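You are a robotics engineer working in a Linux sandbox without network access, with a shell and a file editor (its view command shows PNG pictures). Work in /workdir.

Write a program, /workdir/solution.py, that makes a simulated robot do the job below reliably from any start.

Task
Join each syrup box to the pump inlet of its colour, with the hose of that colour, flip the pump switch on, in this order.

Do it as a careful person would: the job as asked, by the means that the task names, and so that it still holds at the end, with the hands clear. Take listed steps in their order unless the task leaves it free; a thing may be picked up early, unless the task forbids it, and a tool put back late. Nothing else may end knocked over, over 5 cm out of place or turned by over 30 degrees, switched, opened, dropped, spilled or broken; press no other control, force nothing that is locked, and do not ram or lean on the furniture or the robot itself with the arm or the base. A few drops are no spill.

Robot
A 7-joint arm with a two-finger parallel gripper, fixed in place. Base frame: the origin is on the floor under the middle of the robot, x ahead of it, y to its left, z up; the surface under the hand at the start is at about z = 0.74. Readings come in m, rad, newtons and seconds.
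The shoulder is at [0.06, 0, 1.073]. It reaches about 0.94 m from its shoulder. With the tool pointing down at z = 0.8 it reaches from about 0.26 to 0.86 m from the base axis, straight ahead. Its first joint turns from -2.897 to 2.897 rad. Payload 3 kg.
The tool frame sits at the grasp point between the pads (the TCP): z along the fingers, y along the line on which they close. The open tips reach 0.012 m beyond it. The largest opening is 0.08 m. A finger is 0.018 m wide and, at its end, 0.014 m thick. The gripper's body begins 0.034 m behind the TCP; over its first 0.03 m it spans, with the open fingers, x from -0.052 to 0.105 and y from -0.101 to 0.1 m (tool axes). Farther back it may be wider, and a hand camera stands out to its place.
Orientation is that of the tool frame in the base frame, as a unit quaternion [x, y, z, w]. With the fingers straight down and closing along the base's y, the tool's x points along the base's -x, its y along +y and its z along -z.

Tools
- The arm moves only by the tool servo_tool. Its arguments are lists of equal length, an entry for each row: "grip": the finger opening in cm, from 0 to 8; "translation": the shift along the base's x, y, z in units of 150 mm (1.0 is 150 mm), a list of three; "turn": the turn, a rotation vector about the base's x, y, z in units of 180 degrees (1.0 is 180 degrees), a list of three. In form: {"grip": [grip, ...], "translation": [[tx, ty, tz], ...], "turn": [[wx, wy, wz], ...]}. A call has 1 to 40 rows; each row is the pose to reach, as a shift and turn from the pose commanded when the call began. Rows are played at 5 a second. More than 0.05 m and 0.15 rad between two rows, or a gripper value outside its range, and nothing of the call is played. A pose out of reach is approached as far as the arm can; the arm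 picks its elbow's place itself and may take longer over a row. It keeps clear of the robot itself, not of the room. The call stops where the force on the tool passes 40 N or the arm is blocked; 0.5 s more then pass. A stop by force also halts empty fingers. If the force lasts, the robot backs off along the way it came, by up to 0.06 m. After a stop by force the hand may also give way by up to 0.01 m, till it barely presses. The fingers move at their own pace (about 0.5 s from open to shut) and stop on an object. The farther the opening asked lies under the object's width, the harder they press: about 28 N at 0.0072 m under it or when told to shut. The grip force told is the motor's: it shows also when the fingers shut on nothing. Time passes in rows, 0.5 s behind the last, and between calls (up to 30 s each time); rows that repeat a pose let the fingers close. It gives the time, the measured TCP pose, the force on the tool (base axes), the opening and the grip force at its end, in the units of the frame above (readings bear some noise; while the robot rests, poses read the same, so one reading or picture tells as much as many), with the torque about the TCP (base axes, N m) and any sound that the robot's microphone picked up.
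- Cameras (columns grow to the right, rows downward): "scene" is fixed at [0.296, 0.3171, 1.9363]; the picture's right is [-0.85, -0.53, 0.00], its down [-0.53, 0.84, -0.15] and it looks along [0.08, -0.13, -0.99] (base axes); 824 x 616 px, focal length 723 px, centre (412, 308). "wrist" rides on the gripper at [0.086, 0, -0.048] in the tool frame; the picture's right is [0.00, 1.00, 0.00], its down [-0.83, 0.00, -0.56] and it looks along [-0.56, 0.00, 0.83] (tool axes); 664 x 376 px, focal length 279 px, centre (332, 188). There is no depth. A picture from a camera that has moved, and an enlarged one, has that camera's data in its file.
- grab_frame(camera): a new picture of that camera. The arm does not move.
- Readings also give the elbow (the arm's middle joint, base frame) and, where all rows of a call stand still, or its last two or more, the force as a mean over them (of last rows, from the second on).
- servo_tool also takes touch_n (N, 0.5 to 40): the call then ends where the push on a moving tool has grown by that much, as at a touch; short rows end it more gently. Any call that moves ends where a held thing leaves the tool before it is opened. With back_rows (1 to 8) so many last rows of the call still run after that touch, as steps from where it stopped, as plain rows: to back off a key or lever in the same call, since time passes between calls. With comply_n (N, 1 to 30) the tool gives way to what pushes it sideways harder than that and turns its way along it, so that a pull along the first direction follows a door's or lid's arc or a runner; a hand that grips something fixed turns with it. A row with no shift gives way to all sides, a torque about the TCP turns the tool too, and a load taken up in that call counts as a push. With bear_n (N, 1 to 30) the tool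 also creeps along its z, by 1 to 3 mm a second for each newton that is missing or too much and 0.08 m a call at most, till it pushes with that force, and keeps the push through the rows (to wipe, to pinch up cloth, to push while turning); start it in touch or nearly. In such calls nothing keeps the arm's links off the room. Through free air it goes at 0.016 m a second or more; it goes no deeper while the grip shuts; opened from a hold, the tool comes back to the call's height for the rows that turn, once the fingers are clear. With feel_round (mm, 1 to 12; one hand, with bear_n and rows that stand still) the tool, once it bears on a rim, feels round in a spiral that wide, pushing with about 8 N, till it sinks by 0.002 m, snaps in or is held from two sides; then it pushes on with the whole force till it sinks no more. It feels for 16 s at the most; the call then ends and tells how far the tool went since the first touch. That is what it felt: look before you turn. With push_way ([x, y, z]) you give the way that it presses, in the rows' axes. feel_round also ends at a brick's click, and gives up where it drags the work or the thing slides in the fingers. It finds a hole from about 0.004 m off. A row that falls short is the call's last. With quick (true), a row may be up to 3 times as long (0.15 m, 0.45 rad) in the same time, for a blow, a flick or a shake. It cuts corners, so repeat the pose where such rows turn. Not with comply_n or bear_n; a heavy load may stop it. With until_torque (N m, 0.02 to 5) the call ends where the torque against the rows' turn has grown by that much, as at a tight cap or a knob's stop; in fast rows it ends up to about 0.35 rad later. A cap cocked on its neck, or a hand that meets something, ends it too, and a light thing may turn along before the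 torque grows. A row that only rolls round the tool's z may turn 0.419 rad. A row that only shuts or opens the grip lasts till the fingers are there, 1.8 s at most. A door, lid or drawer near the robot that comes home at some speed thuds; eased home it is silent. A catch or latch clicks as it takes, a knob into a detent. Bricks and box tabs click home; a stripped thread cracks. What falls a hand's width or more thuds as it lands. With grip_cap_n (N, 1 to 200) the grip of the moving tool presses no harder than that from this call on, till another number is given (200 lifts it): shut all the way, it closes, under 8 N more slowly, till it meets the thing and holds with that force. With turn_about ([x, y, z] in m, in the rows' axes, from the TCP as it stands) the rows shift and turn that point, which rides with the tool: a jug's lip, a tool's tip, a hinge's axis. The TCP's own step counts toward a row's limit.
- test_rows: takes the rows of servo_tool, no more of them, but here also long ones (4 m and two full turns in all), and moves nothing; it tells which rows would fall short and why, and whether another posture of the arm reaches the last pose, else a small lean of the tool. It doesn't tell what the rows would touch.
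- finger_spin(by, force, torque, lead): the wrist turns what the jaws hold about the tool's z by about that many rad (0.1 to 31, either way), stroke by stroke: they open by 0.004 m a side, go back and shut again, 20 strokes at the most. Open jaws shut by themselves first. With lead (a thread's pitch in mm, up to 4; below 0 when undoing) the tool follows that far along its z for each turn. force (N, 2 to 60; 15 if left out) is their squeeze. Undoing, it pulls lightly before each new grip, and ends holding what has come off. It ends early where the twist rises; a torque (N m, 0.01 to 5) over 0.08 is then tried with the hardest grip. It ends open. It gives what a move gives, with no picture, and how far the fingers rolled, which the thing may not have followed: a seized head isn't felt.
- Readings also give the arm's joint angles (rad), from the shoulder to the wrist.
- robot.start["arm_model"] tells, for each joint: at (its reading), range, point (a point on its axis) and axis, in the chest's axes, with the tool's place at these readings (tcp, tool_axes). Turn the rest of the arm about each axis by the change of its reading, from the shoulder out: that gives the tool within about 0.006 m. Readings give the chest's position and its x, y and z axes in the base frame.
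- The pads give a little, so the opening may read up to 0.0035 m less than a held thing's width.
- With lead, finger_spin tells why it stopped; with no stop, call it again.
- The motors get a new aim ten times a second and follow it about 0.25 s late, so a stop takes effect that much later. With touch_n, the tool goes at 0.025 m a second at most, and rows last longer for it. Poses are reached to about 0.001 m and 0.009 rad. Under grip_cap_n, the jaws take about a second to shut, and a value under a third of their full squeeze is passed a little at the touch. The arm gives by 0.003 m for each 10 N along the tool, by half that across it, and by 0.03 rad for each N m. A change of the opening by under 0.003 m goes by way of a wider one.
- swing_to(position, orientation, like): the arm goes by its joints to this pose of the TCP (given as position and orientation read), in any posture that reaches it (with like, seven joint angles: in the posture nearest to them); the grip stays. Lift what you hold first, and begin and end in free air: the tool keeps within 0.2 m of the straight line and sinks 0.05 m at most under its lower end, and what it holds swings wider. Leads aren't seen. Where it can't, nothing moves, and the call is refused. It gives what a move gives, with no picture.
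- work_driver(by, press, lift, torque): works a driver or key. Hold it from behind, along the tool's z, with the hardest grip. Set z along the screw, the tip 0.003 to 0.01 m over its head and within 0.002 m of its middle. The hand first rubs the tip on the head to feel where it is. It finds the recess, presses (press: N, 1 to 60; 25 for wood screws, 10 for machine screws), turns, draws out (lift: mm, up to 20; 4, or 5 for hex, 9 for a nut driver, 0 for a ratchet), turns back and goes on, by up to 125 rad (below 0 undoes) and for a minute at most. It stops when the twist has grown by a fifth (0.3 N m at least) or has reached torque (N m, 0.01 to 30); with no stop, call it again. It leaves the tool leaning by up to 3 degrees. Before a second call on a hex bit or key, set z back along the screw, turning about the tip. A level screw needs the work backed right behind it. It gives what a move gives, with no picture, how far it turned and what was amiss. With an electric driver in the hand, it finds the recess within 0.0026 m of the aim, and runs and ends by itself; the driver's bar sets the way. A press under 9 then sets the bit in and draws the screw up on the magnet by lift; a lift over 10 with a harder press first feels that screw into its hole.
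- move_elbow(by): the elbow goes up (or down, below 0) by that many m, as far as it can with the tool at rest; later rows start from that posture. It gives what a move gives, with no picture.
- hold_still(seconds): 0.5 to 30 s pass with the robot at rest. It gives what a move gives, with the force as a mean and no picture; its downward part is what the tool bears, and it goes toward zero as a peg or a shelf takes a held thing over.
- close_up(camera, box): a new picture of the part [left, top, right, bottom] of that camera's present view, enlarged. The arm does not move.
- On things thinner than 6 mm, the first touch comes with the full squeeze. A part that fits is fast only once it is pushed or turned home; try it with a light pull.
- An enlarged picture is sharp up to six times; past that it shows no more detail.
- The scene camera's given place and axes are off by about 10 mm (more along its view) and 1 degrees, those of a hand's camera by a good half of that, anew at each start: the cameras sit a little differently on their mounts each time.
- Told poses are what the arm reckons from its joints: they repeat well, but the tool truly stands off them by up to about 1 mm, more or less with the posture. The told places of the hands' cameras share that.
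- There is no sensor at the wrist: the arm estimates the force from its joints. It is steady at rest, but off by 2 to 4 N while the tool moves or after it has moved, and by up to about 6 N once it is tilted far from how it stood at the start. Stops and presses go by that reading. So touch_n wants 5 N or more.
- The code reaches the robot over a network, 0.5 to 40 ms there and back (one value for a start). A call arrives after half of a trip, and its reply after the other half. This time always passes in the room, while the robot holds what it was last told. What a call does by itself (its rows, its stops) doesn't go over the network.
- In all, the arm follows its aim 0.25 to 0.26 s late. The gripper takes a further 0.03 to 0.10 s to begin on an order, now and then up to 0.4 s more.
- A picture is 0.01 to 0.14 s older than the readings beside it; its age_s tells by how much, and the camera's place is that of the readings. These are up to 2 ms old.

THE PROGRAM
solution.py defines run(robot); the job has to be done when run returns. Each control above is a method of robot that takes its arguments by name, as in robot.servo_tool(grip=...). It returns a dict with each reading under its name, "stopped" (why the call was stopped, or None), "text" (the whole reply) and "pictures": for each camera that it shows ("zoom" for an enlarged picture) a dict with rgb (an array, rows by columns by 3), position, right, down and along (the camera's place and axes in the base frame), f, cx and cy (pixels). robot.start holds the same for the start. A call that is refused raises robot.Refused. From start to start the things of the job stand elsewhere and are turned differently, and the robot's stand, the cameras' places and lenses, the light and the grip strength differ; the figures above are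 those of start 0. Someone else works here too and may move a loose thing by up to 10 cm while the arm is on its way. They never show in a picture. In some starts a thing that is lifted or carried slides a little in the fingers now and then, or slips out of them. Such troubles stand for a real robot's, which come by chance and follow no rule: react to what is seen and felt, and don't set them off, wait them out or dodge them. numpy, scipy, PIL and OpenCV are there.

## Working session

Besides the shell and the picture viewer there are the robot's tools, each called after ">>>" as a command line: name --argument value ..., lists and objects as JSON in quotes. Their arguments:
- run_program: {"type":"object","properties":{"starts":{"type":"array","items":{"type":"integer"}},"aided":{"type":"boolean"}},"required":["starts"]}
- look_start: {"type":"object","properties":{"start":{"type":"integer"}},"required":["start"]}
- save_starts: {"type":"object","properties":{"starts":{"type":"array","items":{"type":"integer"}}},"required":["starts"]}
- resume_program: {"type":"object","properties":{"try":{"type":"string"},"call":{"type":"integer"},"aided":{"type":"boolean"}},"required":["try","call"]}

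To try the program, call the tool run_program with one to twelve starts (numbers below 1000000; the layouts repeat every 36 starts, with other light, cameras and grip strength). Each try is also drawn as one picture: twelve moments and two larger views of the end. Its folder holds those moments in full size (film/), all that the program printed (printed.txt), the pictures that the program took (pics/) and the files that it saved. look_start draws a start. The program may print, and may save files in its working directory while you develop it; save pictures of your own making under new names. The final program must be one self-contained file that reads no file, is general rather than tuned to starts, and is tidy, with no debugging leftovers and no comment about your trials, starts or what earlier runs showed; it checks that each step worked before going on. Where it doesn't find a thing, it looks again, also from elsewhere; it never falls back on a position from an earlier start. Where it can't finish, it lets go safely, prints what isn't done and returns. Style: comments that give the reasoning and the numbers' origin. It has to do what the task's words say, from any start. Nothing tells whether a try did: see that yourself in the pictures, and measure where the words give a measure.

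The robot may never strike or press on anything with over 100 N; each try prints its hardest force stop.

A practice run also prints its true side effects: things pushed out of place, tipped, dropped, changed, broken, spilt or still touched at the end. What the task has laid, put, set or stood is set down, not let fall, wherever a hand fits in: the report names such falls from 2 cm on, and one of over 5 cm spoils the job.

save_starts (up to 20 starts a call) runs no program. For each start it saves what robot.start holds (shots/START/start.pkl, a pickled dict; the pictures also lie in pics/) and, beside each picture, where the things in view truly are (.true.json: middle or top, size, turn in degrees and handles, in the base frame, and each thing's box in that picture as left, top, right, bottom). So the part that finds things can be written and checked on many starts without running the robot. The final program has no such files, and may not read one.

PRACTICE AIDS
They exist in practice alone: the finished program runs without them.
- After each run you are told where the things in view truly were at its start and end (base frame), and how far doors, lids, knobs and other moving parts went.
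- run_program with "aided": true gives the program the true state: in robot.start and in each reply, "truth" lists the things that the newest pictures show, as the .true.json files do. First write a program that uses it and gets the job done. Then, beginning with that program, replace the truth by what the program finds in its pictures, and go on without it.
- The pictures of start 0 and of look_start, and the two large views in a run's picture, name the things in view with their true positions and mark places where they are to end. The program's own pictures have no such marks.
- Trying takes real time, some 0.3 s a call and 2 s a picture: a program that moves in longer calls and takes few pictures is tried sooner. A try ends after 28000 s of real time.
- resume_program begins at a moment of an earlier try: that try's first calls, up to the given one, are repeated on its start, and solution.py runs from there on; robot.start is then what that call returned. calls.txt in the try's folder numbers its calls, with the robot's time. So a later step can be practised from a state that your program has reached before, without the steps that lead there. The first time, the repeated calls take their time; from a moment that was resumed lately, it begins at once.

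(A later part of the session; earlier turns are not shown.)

View /workdir/tmp/m.png

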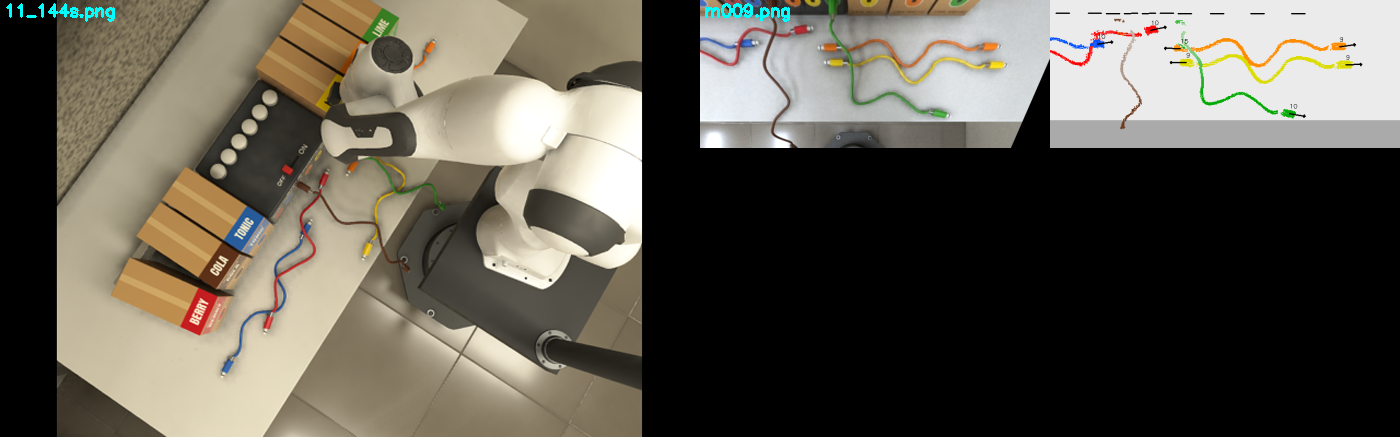

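```bash
cd /workdir && ls && wc -l src/* && cat build.sh && cat src/a_base.py src/b_row.py
```

```text
build.sh
col.py
e1.py
e10.py
e2.py
e3.py
e4.py
e5.py
e6.py
e7.py
e8.py
e9.py
lg.sh
lib.py
m1.py
m2.py
m3.py
mont.py
ms.sh
pics
rows.pkl
runs
shots
solution.py
src
st1.py
start0
t_box.py
t_cal.py
t_col.py
t_fit.py
t_kin.py
t_lay.py
t_map.py
t_plan.py
t_pole.py
t_reach.py
t_ring.py
t_row.py
tmp
xlib.py
  133 src/a_base.py
   33 src/b_row.py
  187 src/c_arm.py
   49 src/d_ring.py
   75 src/dbg.py
  141 src/e_map.py
  183 src/f_station.py
  175 src/g_plan.py
  286 src/h_job.py
 1262 total
#!/bin/sh
cat src/a_base.py src/b_row.py src/c_arm.py src/d_ring.py src/e_map.py src/f_station.py $(ls src/g_*.py src/h_*.py 2>/dev/null) src/dbg.py "$@" > solution.py
python3 -c "import ast;ast.parse(open('solution.py').read())"
import cv2
import numpy as np
from scipy.optimize import least_squares
from scipy.spatial import cKDTree
from scipy.spatial.transform import Rotation

TABLE = 0.74
BOX_TOP, BOX_DEPTH, BOX_HALF, LABEL_DEPTH = 0.89, 0.20, 0.043, 0.05
PUMP_TOP, PUMP_HALF = 0.84, 0.125
PORT_Z = 0.785
BOX_SLOTS = (-0.352, -0.262, -0.172, 0.172, 0.262, 0.352)
INLET_SLOTS = (-0.10, -0.06, -0.02, 0.02, 0.06, 0.10)
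INLET_RING, BOX_RING = 0.01475, 0.01665
PUMP_DEPTH = 0.20
PLUG_RADIUS, HOSE_RADIUS = 0.008, 0.004
BODY_RADIUS, FERRULE_RADIUS = 0.0077, 0.005
PLUG_HALF, TIP_LENGTH, FERRULE_LENGTH = 0.015, 0.012, 0.010
UP = np.array([0.0, 0.0, 1.0])

HUES = {"red": (-20, 7), "brown": (7, 37), "orange": (7, 37), "yellow": (37, 70),
        "green": (85, 160), "blue": (195, 250)}
ORANGE_CHROMA = 0.37
UNSEEN, BARE = 0, 1
LABELS = {colour: k for k, colour in enumerate(HUES, 2)}
CARDBOARD = ((24, 42), (0.25, 0.66), (0.60, 1.5))


def heading(angle):
    return np.array([np.cos(angle), np.sin(angle), 0.0])


def turn(axis, angle):
    return Rotation.from_rotvec(np.asarray(axis, float) * angle).as_matrix()


def spun(points, yaws):
    """The points turned about the upright axis, once for each of the yaws."""
    cos, sin = np.cos(yaws)[..., None], np.sin(yaws)[..., None]
    x, y, z = np.atleast_2d(points).T
    return np.stack([cos * x - sin * y, sin * x + cos * y, z + 0 * cos], -1)


def wrap(angle):
    return (angle + np.pi) % (2 * np.pi) - np.pi


def grid(*axes):
    return np.stack(np.meshgrid(*axes, indexing="ij"), -1).reshape(-1, len(axes))


def disc(diameter):
    return cv2.getStructuringElement(cv2.MORPH_ELLIPSE, (diameter, diameter))


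def label_of(hue, chroma):
    labels = np.full(np.shape(hue), BARE)
    for colour, (low, high) in HUES.items():
        labels[(hue >= low) & (hue < high)] = LABELS[colour]
    return np.where((labels == LABELS["orange"]) & (chroma < ORANGE_CHROMA), LABELS["brown"], labels)


class Frame:
    def __init__(self, origin, yaw):
        self.origin, self.yaw = np.array([origin[0], origin[1], 0.0]), yaw
        self.axes = turn(UP, yaw)

    def world(self, local):
        return np.asarray(local, float) @ self.axes.T + self.origin

    def local(self, world):
        return (np.asarray(world, float) - self.origin) @ self.axes


class Trouble(Exception):
    """A step did not work; the hand is empty or must be emptied before the next."""


class View:
    def __init__(self, picture, white=None, mount=None):
        self.rgb = picture["rgb"]
        self.told_origin = np.array(picture["position"], float)
        self.told_axes = np.array([picture[k] for k in ("right", "down", "along")], float).T
        self.f, self.centre = picture["f"], np.array([picture["cx"], picture["cy"]], float)
        self.size = np.array(self.rgb.shape[1::-1])
        self.remount(np.zeros(6) if mount is None else mount)
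        self.balance(self.guess_white() if white is None else white)

    def remount(self, mount):
        self.origin = self.told_origin + self.told_axes @ mount[:3]
        self.axes = self.told_axes @ Rotation.from_rotvec(mount[3:]).as_matrix()

    def guess_white(self):
        pixels = self.rgb[::4, ::4].reshape(-1, 3).astype(float)
        pale = pixels[pixels.min(1) >= np.percentile(pixels.min(1), 75)]
        return np.median(pale, 0)

    def balance(self, white):
        self.white = white
        self.image = cv2.GaussianBlur(self.rgb.astype(np.float32), (0, 0), 0.6) / np.float32(white)
        self.hsv = cv2.cvtColor(self.image, cv2.COLOR_RGB2HSV)
        self.hsv[..., 0] = (self.hsv[..., 0] + 60) % 360 - 60

    def labels(self, blur=5):
        hue, saturation, value = np.moveaxis(self.hsv, -1, 0)
        chroma = saturation * value
        strongest = cv2.dilate(saturation, disc(blur))
        painted = (saturation > 0.5 * strongest) & (strongest > 0.27) & (chroma > 0.07)
        return np.where(painted, label_of(hue, cv2.dilate(chroma, disc(blur))), BARE).astype(np.uint8)

    def project(self, points):
        local = (np.asarray(points, float) - self.origin) @ self.axes
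        return self.centre + self.f * local[..., :2] / np.maximum(local[..., 2:], 1e-6)

    def rays(self, pixels):
        flat = (np.asarray(pixels, float) - self.centre) / self.f
        return flat @ self.axes[:, :2].T + self.axes[:, 2]

    def on_plane(self, pixels, point, normal):
        rays = self.rays(pixels)
        return self.origin + rays * (((point - self.origin) @ normal) / (rays @ normal))[..., None]

    def pick(self, image, points):
        pixels = self.project(points)
        columns, rows = np.clip(pixels, 0, self.size - 1).astype(int).T
        return image[rows, columns] * ((pixels >= 0) & (pixels < self.size)).all(1)

    def sample(self, image, points, blend=cv2.INTER_LINEAR):
        # Pixel k covers k to k + 1, so its middle is at k + 0.5.
        pixels = np.clip(self.project(points) - 0.5, -1e4, 1e4).astype(np.float32)
        shape = pixels.shape[:-1]
        pixels = pixels.reshape(-1, shape[-1], 2)
        values = cv2.remap(image, pixels[..., 0], pixels[..., 1], blend)
        return values.reshape(shape + image.shape[2:])


def find_row(views):
    step, reach = 0.01, 1.3
    line = np.arange(-reach, reach, step)
    plane = grid(line, line, [0.0]).reshape(len(line), len(line), 3)
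    maps = np.zeros((3, len(line), len(line)), np.float32)
    for view in views:
        card = cv2.inRange(view.hsv, *np.transpose(CARDBOARD)).astype(np.float32) / 255
        label = np.float32((view.labels() > BARE) & (view.hsv[..., 1] > 0.4)) * (1 - card)
        dark = ((view.hsv[..., 2] < 0.6) & (view.hsv[..., 1] < 0.3)).astype(np.float32)
        for k, (mask, z) in enumerate(((card, BOX_TOP), (label, BOX_TOP), (dark, PUMP_TOP))):
            maps[k] = np.maximum(maps[k], view.sample(cv2.blur(mask, (5, 5)), plane + z * UP))
    patch = np.arange(-45, 46) * step
    patch = grid(patch, patch, [0.0]).reshape(91, 91, 3)
    best = (-np.inf, None)
    for yaw in np.radians(np.arange(-180, 180, 2)):
        u, v, _ = np.moveaxis(Frame((0, 0), yaw).local(patch), -1, 0)
        boxes = (abs(v) > PUMP_HALF) & (abs(v) < BOX_SLOTS[-1] + BOX_HALF)
        card = boxes & (u > LABEL_DEPTH) & (u < BOX_DEPTH)
        label = boxes & (u > 0) & (u < LABEL_DEPTH)
        pump = (abs(v) < PUMP_HALF) & (u > 0) & (u < 0.16)
        share = [m / m.sum() for m in (card, label, pump)]
        kernels = (share[0] - 0.5 * share[1] - share[2], share[1] - share[0], 0.5 * share[2])
        score = sum(cv2.filter2D(m, -1, k.astype(np.float32), borderType=cv2.BORDER_CONSTANT)
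                    for m, k in zip(maps, kernels))
        # The ports face the robot and lie within its reach.
        ahead = plane @ heading(yaw)
        score[(ahead < 0.3) | (np.linalg.norm(plane, axis=-1) > 1.0)] = -np.inf
        at = np.unravel_index(score.argmax(), score.shape)
        if score[at] > best[0]:
            best = (score[at], Frame(plane[at], yaw))
    return best
```

```bash
cd /workdir && cat src/c_arm.py src/d_ring.py
```

```text
SHOULDER = np.array([0.06, 0.0, 1.073])
MAST = np.array([-0.167, 0.162])
POINTING_DOWN = np.diag([-1.0, 1.0, -1.0])


def attitude(pose):
    return Rotation.from_euler("ZXY", pose[..., [3, 5, 4]] * [1, 1, -1]).as_matrix() @ POINTING_DOWN


def pose_at(position, yaw, tilt, roll=0.0):
    return np.array([*position, yaw, tilt, roll], float)


def pose_of(position, axes, near):
    yaw, roll, pitch = Rotation.from_matrix(axes @ POINTING_DOWN).as_euler("ZXY")
    return pose_at(position, near + wrap(yaw - near), -pitch, roll)


def shifted(pose, shift):
    return pose + np.r_[shift, 0, 0, 0]


def between(start, goal, metres, radians):
    change = goal - start
    count = max(np.linalg.norm(change[:3]) / metres, abs(change[3:]).sum() / radians, 1)
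    return [start + change * f for f in np.linspace(0, 1, int(np.ceil(count)) + 1)[1:]]


class Joints:
    def __init__(self, start):
        model = start["arm_model"]
        chest, axes = np.array(start["chest position"]), np.array(start["chest axes"]).T
        self.zero = np.array(model["at"])
        self.low, self.high = np.array(model["range"]).T
        self.low[3] += 0.3
        self.axes = np.array(model["axis"]) @ axes.T
        self.axes /= np.linalg.norm(self.axes, axis=1, keepdims=True)
        self.points = np.array(model["point"]) @ axes.T + chest
        self.tcp = axes @ model["tcp"] + chest
        self.tool = axes @ np.array(model["tool_axes"]).T

    def forward(self, angles):
        turns = Rotation.from_rotvec(self.axes * (angles - self.zero)[:, None]).as_matrix()
        rotation, shift = np.eye(3), np.zeros(3)
        axes, points = [], []
        for step, axis, point in zip(turns, self.axes, self.points):
            axes.append(rotation @ axis)
            points.append(rotation @ point + shift)
            shift = shift + rotation @ (point - step @ point)
            rotation = rotation @ step
        return rotation @ self.tcp + shift, rotation @ self.tool, np.array(axes), np.array(points)

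    def margins(self, angles, axes, points):
        """How far the joints are from their ends and the elbow from the mast (0.1 m counts as 1 rad)."""
        away = np.r_[points[3, :2] - MAST, 0]
        distance = np.linalg.norm(away)
        rates = np.cross(axes, points[3] - points) @ away / distance * (np.arange(7) < 3)
        return (np.r_[angles - self.low, self.high - angles, 10 * (distance - 0.1)],
                np.vstack([np.eye(7), -np.eye(7), 10 * rates]))

    def solve(self, pose, like, liking, turn_weight=1e5):
        goal, angles = attitude(pose), like.copy()
        scale = np.array([1e6] * 3 + [turn_weight] * 3)
        for _ in range(50):
            tcp, tool, axes, points = self.forward(angles)
            jacobian = np.c_[np.cross(axes, tcp - points), axes].T
            error = np.r_[pose[:3] - tcp, Rotation.from_matrix(goal @ tool.T).as_rotvec()]
            margins, rates = self.margins(angles, axes, points)
            lacking, rates = 0.28 - margins[margins < 0.28], rates[margins < 0.28]
            step = np.linalg.solve(jacobian.T * scale @ jacobian + 30 * rates.T @ rates + np.diag(liking + 0.5),
                                   jacobian.T * scale @ error + 30 * rates.T @ lacking - liking * (angles - like))
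            angles = angles + step * min(1, 0.4 / abs(step).max())
            if abs(step).max() < 2e-3:
                break
        if np.linalg.norm(error[:3]) > 0.002 or turn_weight * error[3:] @ error[3:] > 40:
            return angles, -1.0
        return angles, margins.min()

    def posture(self, poses, present):
        """Joint angles for the first pose from which the others follow, and their margin to the ends."""
        azimuth = np.arctan2(poses[0][1], poses[0][0] - SHOULDER[0])
        roll = azimuth - poses[0][3]
        best = (-np.inf, present, -1.0)
        for elbow, wrist in ((0, 0), (0.4, 1.2), (-0.4, -1.2), (-0.5, 2.3), (0.8, -2.0)):
            like = np.array([azimuth - elbow, 0.5, elbow, 2.0, wrist, 0.6, roll - wrist])
            first, margin = self.solve(poses[0], like, np.array([0, 0, 1.0, 0, 0.3, 0, 0]))
            angles = first
            for pose in poses[1:]:
                angles, left = self.solve(pose, angles, np.ones(7))
                margin = min(margin, left)
            score = min(margin, 0.25) - 0.02 * np.linalg.norm(first - present) - 0.05 * first[2] ** 2
            if score > best[0]:
                best = (score, first, margin)
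        return best[1:]


class Arm:
    def __init__(self, robot):
        self.robot, self.reply = robot, robot.start
        self.joints = Joints(robot.start)
        self.aim = np.zeros(6)
        self.aim = self.pose
        self.grip = min(robot.start["gripper_width"], 0.08)
        self.sounds = []

    @property
    def pose(self):
        axes = Rotation.from_quat(self.reply["orientation"]).as_matrix()
        return pose_of(self.reply["position"], axes, self.aim[3])

    @property
    def angles(self):
        return np.array(self.reply["joint angles"])

    @property
    def force(self):
        return np.array(self.reply["wrist_force"])

    @property
    def width(self):
        return self.reply["gripper_width"]

    def rows(self, poses):
        back = attitude(self.aim).T
        return dict(grip=[100 * self.grip] * len(poses),
                    translation=[((p[:3] - self.aim[:3]) / 0.15).tolist() for p in poses],
                    turn=[(Rotation.from_matrix(attitude(p) @ back).as_rotvec() / np.pi).tolist()
                          for p in poses])

    def note(self, reply, goal):
        self.reply = reply
        if reply.get("heard"):
            self.sounds.append(str(reply["heard"]))
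        arrived = not reply["stopped"] and not any("out of reach" in key for key in reply)
        self.aim = goal if arrived else self.pose
        DBG.arm(self)
        return arrived

    def play(self, poses, **options):
        for k in range(0, len(poses), 20):
            part = poses[k:k + 20]
            if not self.note(self.robot.servo_tool(**self.rows(part), **options), part[-1]):
                return False
        return True

    def move(self, *goals, speed=0.12, grip=None, **options):
        if grip is not None:
            self.grip = grip
        poses = []
        for start, goal in zip((self.aim,) + goals, goals):
            poses += between(start, goal, speed / 5, 0.14)
        return self.play(poses, **options)

        self.grip = opening
        self.play([self.aim])

    def reaches(self, *poses):
        return self.joints.posture(poses, self.angles)[1] > 0.06

    def swing(self, goal, then=(), stride=1.0, steer=None):
        start = self.angles
        end, margin = self.joints.posture([goal, *then], start)
        if margin <= 0:
            raise Trouble("a pose is out of reach")
        count = max(np.linalg.norm(goal[:3] - self.aim[:3]) / 0.3, abs(end - start).max() / 1.5) / stride
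        origin = self.aim
        DBG.log('swing %.1f' % count, np.round(end, 1), 'margin %.2f' % margin)
        for share in np.linspace(0, 1, int(count) + 2)[1:-1]:
            pose, like = origin + (goal - origin) * share, start + (end - start) * share
            like, _ = self.joints.solve(steer(pose) if steer else pose, like, np.ones(7), turn_weight=10)
            self.swing_once(pose_of(*self.joints.forward(like)[:2], pose[3]), like=like.tolist())
        if not (self.swing_once(goal, like=end.tolist()) or self.swing_once(goal)):
            raise Trouble("the arm found no way")

    def swing_once(self, pose, **posture):
        try:
            reply = self.robot.swing_to(position=pose[:3].tolist(), **posture,
                                        orientation=Rotation.from_matrix(attitude(pose)).as_quat().tolist())
        except self.robot.Refused as refusal:
            DBG.log('refused', refusal, np.round(posture.get('like', 0), 2))
            return False
        if not self.note(reply, pose):
            raise Trouble("a swing was stopped")
        return True




def circle(radius, count):
    angles = np.arange(count) * 2 * np.pi / count
    return radius * np.stack([0 * angles, np.cos(angles), np.sin(angles)], -1)


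def find_rings(view, face, radius, depth, side, turns=(0.0,), count=1):
    """The clearest white rings near a face, each as (colour inside, its frame, pixels on the line)."""
    scale = view.f / np.linalg.norm(face.world([0, np.mean(side), PORT_Z]) - view.origin)
    lines = cv2.morphologyEx(view.image.min(-1), cv2.MORPH_TOPHAT, disc(max(int(0.004 * scale) | 1, 5)))
    soft = cv2.GaussianBlur(np.minimum(lines / 0.2, 1), (0, 0), 0.001 * scale)
    centres = face.world(grid(np.arange(*depth, 0.002), np.arange(*side, 0.0015), [PORT_Z]))
    yaws, scores = face.yaw + np.array(turns), []
    for yaw in yaws:
        around = [view.sample(soft, centres[:, None] + circle(share * radius, points) @ turn(UP, yaw).T).mean(1)
                  for share, points in ((1.0, 24), (0.7, 12), (1.25, 12))]
        scores.append(around[0] - 0.5 * (around[1] + around[2]))
    yaws, scores = yaws[np.argmax(scores, 0)], np.max(scores, 0)
    pixels, rings = view.project(centres), []
    while len(rings) < count and scores.max() > 0.08:
        best = scores.argmax()
        ring = Frame(centres[best], yaws[best])
        hue, saturation, value = np.median(
            view.sample(view.hsv, ring.world(circle(0.7 * radius, 24) + PORT_Z * UP), cv2.INTER_NEAREST), 0)
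        DBG.rings.append((round(float(scores.max()), 2), int(hue), round(float(saturation), 2), round(float(value), 2)))
        label = label_of(hue, saturation * value)
        colour = next((colour for colour in HUES if LABELS[colour] == label), None)
        rings.append((colour, ring, ring_pixels(view, lines, ring, radius)))
        scores[np.linalg.norm(pixels - pixels[best], axis=1) < 1.4 * radius * scale] = 0
    return rings


def ring_pixels(view, lines, face, radius):
    centre = face.world(PORT_Z * UP)
    radii = radius + np.linspace(-0.0035, 0.0035, 57)
    spokes = circle(1.0, 60) @ face.axes.T
    profiles = view.sample(lines, centre + spokes[:, None] * radii[:, None])
    peak = profiles.max(1, keepdims=True)
    weight = np.maximum(profiles - 0.6 * peak, 0) + 1e-9
    at = weight @ radii / weight.sum(1)
    spread = np.sqrt(np.maximum(weight @ radii ** 2 / weight.sum(1) - at ** 2, 0))
    good = (peak[:, 0] > 0.06) & (spread < 0.0006)
    return view.project(centre + spokes * at[:, None])[good]


def ring_misfit(view, pixels, face, radius, z=PORT_Z):
    centre = face.world(z * UP)
    return np.linalg.norm(view.on_plane(pixels, centre, face.axes[:, 0]) - centre, axis=1) - radius
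```

```bash
cd /workdir && cat src/e_map.py src/f_station.py
```

```text
class Plug:
    def __init__(self, centre, yaw, pitch=0.0):
        self.centre, self.yaw, self.pitch = np.array(centre, float), yaw, pitch
        self.axes = turn(UP, yaw) @ turn((0, -1, 0), pitch)

    def world(self, local):
        return np.asarray(local, float) @ self.axes.T + self.centre

    def borders(self, eye):
        """Where the body's colour ends as seen from behind: points, ways along and ways out, in its axes."""
        _, y, z = (eye - self.centre) @ self.axes
        facing, grazing = np.arctan2(z, y), np.arccos(BODY_RADIUS / np.hypot(y, z))
        axis, borders = np.array([1.0, 0, 0]), []
        for angle in facing + np.linspace(-1.1, 1.1, 11):
            spoke = np.array([0, np.cos(angle), np.sin(angle)])
            borders += [(PLUG_HALF * axis + BODY_RADIUS * spoke, np.cross(axis, spoke), axis),
                        (-PLUG_HALF * axis + FERRULE_RADIUS * spoke, np.cross(axis, spoke), -axis)]
        for angle, x in grid([facing - grazing, facing + grazing], np.linspace(-0.012, 0.012, 11)):
            spoke = np.array([0, np.cos(angle), np.sin(angle)])
            borders.append((x * axis + BODY_RADIUS * spoke, axis, spoke))
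        return np.swapaxes(borders, 0, 1)


def fit_plug(views, colour, plug):
    scales = [view.f / np.linalg.norm(plug.centre - view.origin) / 1000 for view in views]
    kin = [LABELS[other] for other in HUES if HUES[other] == HUES[colour]]
    masks = [np.float32(np.isin(view.labels(int(2 * scale) | 1), kin)) for view, scale in zip(views, scales)]
    for span in (7.0, 5.0, 3.0, 1.5, 1.0):
        found = []
        for view, mask, scale in zip(views, masks, scales):
            points, along, out = plug.borders(view.origin)
            pixels = view.project(plug.world(points))
            along, out = [view.project(plug.world(points + 1e-4 * way)) - pixels for way in (along, out)]
            normals = along[:, ::-1] * [1, -1] / np.linalg.norm(along, axis=1, keepdims=True)
            normals *= np.sign((normals * out).sum(1, keepdims=True))
            steps = np.linspace(-span, span, 57) * scale
            lines = pixels[:, None] + normals[:, None] * steps[:, None]
            inside = cv2.remap(mask, np.float32(lines - 0.5), None, cv2.INTER_LINEAR) > 0.5
            distance = np.where(inside[:, :-1] & ~inside[:, 1:], abs(steps[:-1]), np.inf)
            good = np.isfinite(distance.min(1))
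            border = (lines[:, :-1] + lines[:, 1:])[good, distance[good].argmin(1)] / 2
            found.append((view, points[good], border, normals[good] / scale))

        def misfit(values):
            trial = Plug(values[:3], *values[3:])
            return np.concatenate([[(values[2] - TABLE - PLUG_RADIUS) / 0.004, values[4] / 0.2]]
                                  + [((view.project(trial.world(points)) - border) * normals).sum(1)
                                     for view, points, border, normals in found])

        fit = least_squares(misfit, [*plug.centre, plug.yaw, plug.pitch], loss="cauchy", f_scale=span / 3,
                            x_scale=[1e-3] * 3 + [0.05] * 2, max_nfev=20)
        plug = Plug(fit.x[:3], *fit.x[3:])
    agreeing = (abs(fit.fun) < 0.5).sum() / len(views)
    DBG.log('fit', colour, np.round(fit.x[:3], 4), np.round(np.degrees(fit.x[3:]), 1), 'agree', agreeing)
    return plug if agreeing > 26 else None


def find_edge(views, row):
    depths, line = np.arange(-0.31, -0.17, 0.001), np.arange(-0.1, 0.1, 0.002)
    strengths = []
    for view in views:
        points = grid(depths, line + row.local(view.origin)[1], [TABLE]).reshape(len(depths), -1, 3)
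        profile = np.median(view.sample(view.image, row.world(points)), 1)
        strengths.append(np.linalg.norm(profile[4:] - profile[:-4], axis=1))
    return depths[2 + np.min(strengths, 0).argmax()]


class Sheet:
    """One picture laid flat on the table in 1 mm cells, with the height at which a second one agrees."""
    CORNER, SHAPE = np.array([-0.29, -0.66]), (400, 1320)
    HEIGHTS = np.arange(0.004, 0.053, 0.004)

    def __init__(self, views, labels, station):
        (view, other), row = views, station.row
        self.row = row
        u, v = (np.arange(count) / 1000 + corner for count, corner in zip(self.SHAPE, self.CORNER))
        flat = row.world(grid(u, v, [TABLE + PLUG_RADIUS])).reshape(*self.SHAPE, 3)
        self.labels = view.sample(labels[0], flat, cv2.INTER_NEAREST)
        self.labels[u < station.edge - 0.02] = UNSEEN
        cells = self.labels > BARE
        own, rays = self.labels[cells], flat[cells] - view.origin
        best, self.points = np.full(len(own), -np.inf), flat
        agreement, points = np.zeros(self.SHAPE, np.float32), flat[cells]
        weight = cv2.blur(np.float32(cells), (11, 11))[cells]
        for height in self.HEIGHTS:
            level = view.origin + rays * (TABLE + height - view.origin[2]) / rays[:, 2:]
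            seen = other.pick(labels[1], level)
            agreement[cells] = np.where(seen == own, 1.0, 0.5 * (seen != BARE))
            score = cv2.blur(agreement, (11, 11))[cells] / weight - 5 * abs(height - PLUG_RADIUS)
            points[score > best], best = level[score > best], np.maximum(score, best)
        self.points[cells] = points
        self.labels[cells] = np.where(best > 0.25, own, UNSEEN)

    def plugs(self, colour):
        cells = np.uint8(self.labels == LABELS[colour])
        thick = cv2.morphologyEx(cv2.morphologyEx(cells, cv2.MORPH_CLOSE, disc(3)), cv2.MORPH_OPEN, disc(13))
        count, parts = cv2.connectedComponents(thick)
        strand = self.points[(cells > 0) & (cv2.dilate(thick, disc(7)) == 0)][:, :2]
        for part in range(1, count):
            centre = self.points[(parts == part) & (cells > 0)].mean(0)
            spreads, axes = np.linalg.eigh(np.cov(self.row.axes[:2, :2] @ np.argwhere(parts == part).T / 1000))
            width, length = np.sqrt(12 * spreads)
            if not (0.021 < length < 0.044 and 0.011 < width < 0.022):
                continue
            # The hose leaves the rear end, past the bare ferrule.
            ahead, astern = [(np.linalg.norm(strand - centre[:2] - way * 0.033 * axes[:, 1], axis=1) < 0.011).sum()
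                             for way in (1, -1)]
            if max(ahead, astern) > 15 + 1.5 * min(ahead, astern):
                x, y = axes[:, 1] * np.sign(astern - ahead)
                yield Plug(centre, np.arctan2(y, x))


class TableMap:
    def __init__(self, views, station):
        self.views = views
        labels = [view.labels() for view in views]
        for view, image in zip(views, labels):
            for frame, near, far, half, top in station.solids():
                corners = frame.world(grid([near - 0.005, far], [-half - 0.004, half + 0.004], [TABLE, top + 0.004]))
                outline = cv2.convexHull(np.clip(view.project(corners), -9e3, 9e3).astype(np.int32))
                cv2.fillConvexPoly(image, outline, UNSEEN)
        self.sheets = [Sheet(views[::way], labels[::way], station) for way in (1, -1)]
        self.hoses, self.plugs = {}, {}
        for colour in HUES:
            points = []
            for sheet in self.sheets:
                cells = cv2.morphologyEx(np.uint8(sheet.labels == LABELS[colour]), cv2.MORPH_OPEN, disc(3))
                points.append(sheet.points[::2, ::2][cells[::2, ::2] > 0])
            self.hoses[colour], self.plugs[colour] = np.concatenate(points), []
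            for plug in (plug for sheet in self.sheets for plug in sheet.plugs(colour)):
                known = [other.centre for other in self.plugs[colour]]
                known += [station.ports[port].world([-0.025, 0, PORT_Z]) for port in station.seated]
                if all(np.linalg.norm(plug.centre - centre) > 0.02 for centre in known):
                    self.plugs[colour].append(plug)
        self.others = {colour: cKDTree(np.concatenate([self.hoses[other] for other in HUES if other != colour])[:, :2])
                       for colour in HUES}

    def room(self, colour, poses, shape):
        """How far a flat shape that rides with each pose stays from the hoses of other colours."""
        points = (spun(shape, poses[..., 3]) + poses[..., None, :3])[..., :2]
        return np.minimum(self.others[colour].query(points, distance_upper_bound=0.03)[0].min(-1), 0.03)
HAND = np.concatenate([
    grid([-0.02, 0.02], np.linspace(-0.1, 0.1, 21), [-0.037]),
    grid([-0.03, 0.03], np.linspace(-0.1, 0.1, 11), [-0.07, -0.1]),
    grid([-0.052], [-0.02, 0, 0.02], [-0.045, -0.085]),
    grid([0.07, 0.105], [-0.015, 0.015], [-0.053, -0.085]),
    grid([-0.009, 0.009], [-0.028, 0.028], [0.012]),
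    circle(0.05, 8)[:, ::-1] - 0.11 * UP,
])


def hand_at(poses):
    return HAND @ np.swapaxes(attitude(poses), -1, -2) + poses[..., None, :3]


class Station:
    def __init__(self, row):
        self.row, self.edge = row, None
        self.ports, self.seated = {}, set()

    def solids(self, plugs=False):
        solids = [(self.row, 0, PUMP_DEPTH, PUMP_HALF, PUMP_TOP)]
        solids += [(face, 0, BOX_DEPTH, BOX_HALF, BOX_TOP)
                   for (_, kind), face in self.ports.items() if kind == "box"]
        if plugs:
            solids += [(self.ports[port], -0.045, 0, 0.009, PORT_Z + 0.009) for port in self.seated]
        return solids

    def gap(self, points, plugs=False):
        gap = np.inf
        for frame, near, far, half, top in self.solids(plugs):
            u, v, z = np.moveaxis(frame.local(points), -1, 0)
            gap = np.minimum(gap, np.maximum(np.maximum(near - u, u - far), np.maximum(abs(v) - half, z - top)))
        return gap

    def clearance(self, poses, plugs=True):
        return self.gap(hand_at(poses), plugs).min(-1)

    def kept_off(self, pose):
        while self.clearance(pose) < 0.02:
            pose = shifted(pose, -0.005 * self.row.axes[:, 0])
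        return pose

    def pose(self, u, v, z, yaw, tilt):
        return pose_at(self.row.world([u, v, z]), self.row.yaw + np.radians(yaw), np.radians(tilt))

    def anchor(self, colour):
        return next((kind for kind in ("inlet", "box") if (colour, kind) in self.seated), None)

    def side_of(self, colour):
        return np.sign(self.row.local(self.ports[colour, "box"].origin)[1])


class Eyes:
    def __init__(self, robot, arm):
        self.robot, self.arm = robot, arm
        self.white, self.mount = None, np.zeros(6)
        self.lens = View(robot.start["pictures"]["wrist"])
        start = arm.pose
        self.lens_origin = (self.lens.told_origin - start[:3]) @ attitude(start)
        self.lens_axes = attitude(start).T @ self.lens.told_axes

    def look(self):
        picture = self.robot.grab_frame(camera="wrist")["pictures"]["wrist"]
        return View(picture, self.white, self.mount)

    def look_at(self, points, margin):
        pose, lens = self.arm.pose, self.lens
        lens.told_origin = pose[:3] + attitude(pose) @ self.lens_origin
        lens.told_axes = attitude(pose) @ self.lens_axes
        lens.remount(self.mount)
        pixels = lens.project(np.atleast_2d(points))
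        spare = margin * lens.f / np.linalg.norm(np.atleast_2d(points).mean(0) - lens.origin)
        size = lens.size * np.clip(((np.ptp(pixels, axis=0) + 2 * spare) / lens.size).max(), 0.2, 1)
        corner = np.clip((pixels.max(0) + pixels.min(0) - size) / 2, 0, lens.size - size)
        reply = self.robot.close_up(camera="wrist", box=[int(x) for x in (*corner, *(corner + size))])
        return View(reply["pictures"]["zoom"], self.white, self.mount)

    def go(self, pose, then=()):
        arm = self.arm
        if arm.aim[2] < CRUISE - 0.01 and not arm.move(shifted(arm.aim, (CRUISE - arm.aim[2]) * UP), speed=0.2):
            arm.swing(shifted(arm.aim, (CRUISE - arm.aim[2]) * UP), stride=0.3)
        if pose[2] >= CRUISE:
            return arm.swing(pose, then)
        arm.swing(shifted(pose, (CRUISE - pose[2]) * UP), [pose, *then])
        if not arm.move(pose, speed=0.2):
            arm.swing(pose, then, stride=0.3)

    def go_near(self, pose):
        for _ in range(15):
            if self.arm.reaches(pose):
                break
            outward = (pose[:3] - SHOULDER) * [1, 1, 0]
            distance = np.linalg.norm(outward)
            pose = shifted(pose, 0.02 * outward / distance * np.sign(0.5 - distance))
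        self.go(pose)


CRUISE = 0.94


def locate_row(robot, eyes):
    views = [View(picture) for picture in robot.start["pictures"].values()]
    for azimuth in np.radians([0, 45, -45, 0]):
        score, row = find_row(views)
        if score > 1.2:
            return row
        eyes.go(pose_at(0.4 * heading(azimuth) + 1.2 * UP, azimuth, 0.0))
        views += [eyes.look(), View(robot.grab_frame(camera="scene")["pictures"]["scene"])]
    raise Trouble("the pump and the boxes were not found")


def calibrate(eyes, station):
    sightings = []
    for place in ((-0.07, 0, 0.97, 0, -15), (-0.12, -0.1, 0.95, 40, 5), (-0.12, 0.1, 0.95, -40, 5),
                  (-0.10, 0, 0.86, 0, 15)):
        eyes.go_near(station.pose(*place))
        if eyes.white is None:
            view = eyes.look()
            table = station.row.world(grid(np.linspace(-0.19, -0.06, 20), np.linspace(-0.25, 0.25, 50), [TABLE]))
            eyes.white = np.median(view.sample(view.rgb, table), 0)
        view = eyes.look_at(station.row.world([[0, -PUMP_HALF, PORT_Z], [0, PUMP_HALF, PORT_Z]]), 0.035)
        rings = find_rings(view, station.row, INLET_RING, (-0.05, 0.05), (-0.15, 0.15), count=6)
        sightings += [(view, *ring) for ring in rings if ring[0] and len(ring[2]) > 35]
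    centres = {colour: [face.origin for _, seen, face, _ in sightings if seen == colour] for colour in HUES}
    if min(map(len, centres.values())) < 2:
        raise Trouble("not all inlets were found")
    centres = {colour: np.median(found, 0) for colour, found in centres.items()}
    order = sorted(HUES, key=lambda colour: station.row.local(centres[colour])[1])
    slots = dict(zip(order, INLET_SLOTS))

    def inlet(values, colour):
        return Frame(Frame(values[6:8], values[8]).world([0, slots[colour], 0]), values[8])

    def misfit(values):
        errors = [values[:6] / np.repeat([0.01, 0.02], 3)]
        for view, colour, _, pixels in sightings:
            view.remount(values[:6])
            errors.append(1000 * ring_misfit(view, pixels, inlet(values, colour), INLET_RING))
        return np.concatenate(errors)

    guess = np.r_[np.zeros(6), np.mean(list(centres.values()), 0)[:2], station.row.yaw]
    result = least_squares(misfit, guess, loss="soft_l1", f_scale=0.3, x_scale=1e-3)
    DBG.log('cal', len(sightings), np.round(result.x[:3] * 1e3, 1), np.round(np.degrees(result.x[3:6]), 2), result.x[6:], np.median(abs(result.fun)), eyes.white)
    if np.median(abs(result.fun)) > 0.4:
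        raise Trouble("the inlets do not fit one pump")
    eyes.mount, station.row = result.x[:6], Frame(result.x[6:8], result.x[8])
    station.ports.update({(colour, "inlet"): inlet(result.x, colour) for colour in HUES})


def measure_boxes(eyes, station, side):
    row, found = station.row, {}
    for u, v, z in ((-0.12, 0.26, 0.95), (-0.16, 0.33, 0.95), (-0.09, 0.2, 0.94)):
        eyes.go_near(station.pose(u, side * v, z, 0, 10))
        view = eyes.look_at(row.world([[0, side * 0.15, PORT_Z], [0, side * 0.45, PORT_Z]]), 0.03)
        for colour, face, pixels in find_rings(view, row, BOX_RING, (-0.11, 0.03), sorted((side * 0.14, side * 0.48)),
                                               side * np.radians([0, 20]), count=4):
            if colour and colour not in found and len(pixels) > 35:
                fit = least_squares(lambda p: 1000 * ring_misfit(view, pixels, Frame(p[:2], p[2]), BOX_RING),
                                    [*face.origin[:2], face.yaw], loss="soft_l1", f_scale=0.2, x_scale=1e-3)
                if np.median(abs(fit.fun)) < 0.3:
                    found[colour] = Frame(fit.x[:2], fit.x[2])
                DBG.log('box', colour, len(pixels), np.round(row.local([*fit.x[:2], 0])[:2], 4), 'yaw %.1f' % np.degrees(fit.x[2] - row.yaw), 'med %.2f' % np.median(abs(fit.fun)))
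        station.ports.update({(colour, "box"): face for colour, face in found.items()})
        done = [colour for colour, kind in station.seated if kind == "box" and station.side_of(colour) == side]
        if len(found) + len(done) >= 3:
            return
    raise Trouble("not all boxes were found")


def survey(eyes, station, side):
    views = []
    places = [station.pose(-0.17, side * 0.14, 1.03, 0, -13), station.pose(-0.08, side * 0.28, 1.03, 0, -25)]
    for pose in sorted(places, key=lambda pose: np.linalg.norm(pose[:3] - eyes.arm.aim[:3])):
        eyes.go_near(pose)
        views.append(eyes.look())
    if station.edge is None:
        station.edge = find_edge(views, station.row)
        DBG.log('edge', station.edge)
    table = TableMap(views, station)
    DBG.map(table, station)
    return table
```

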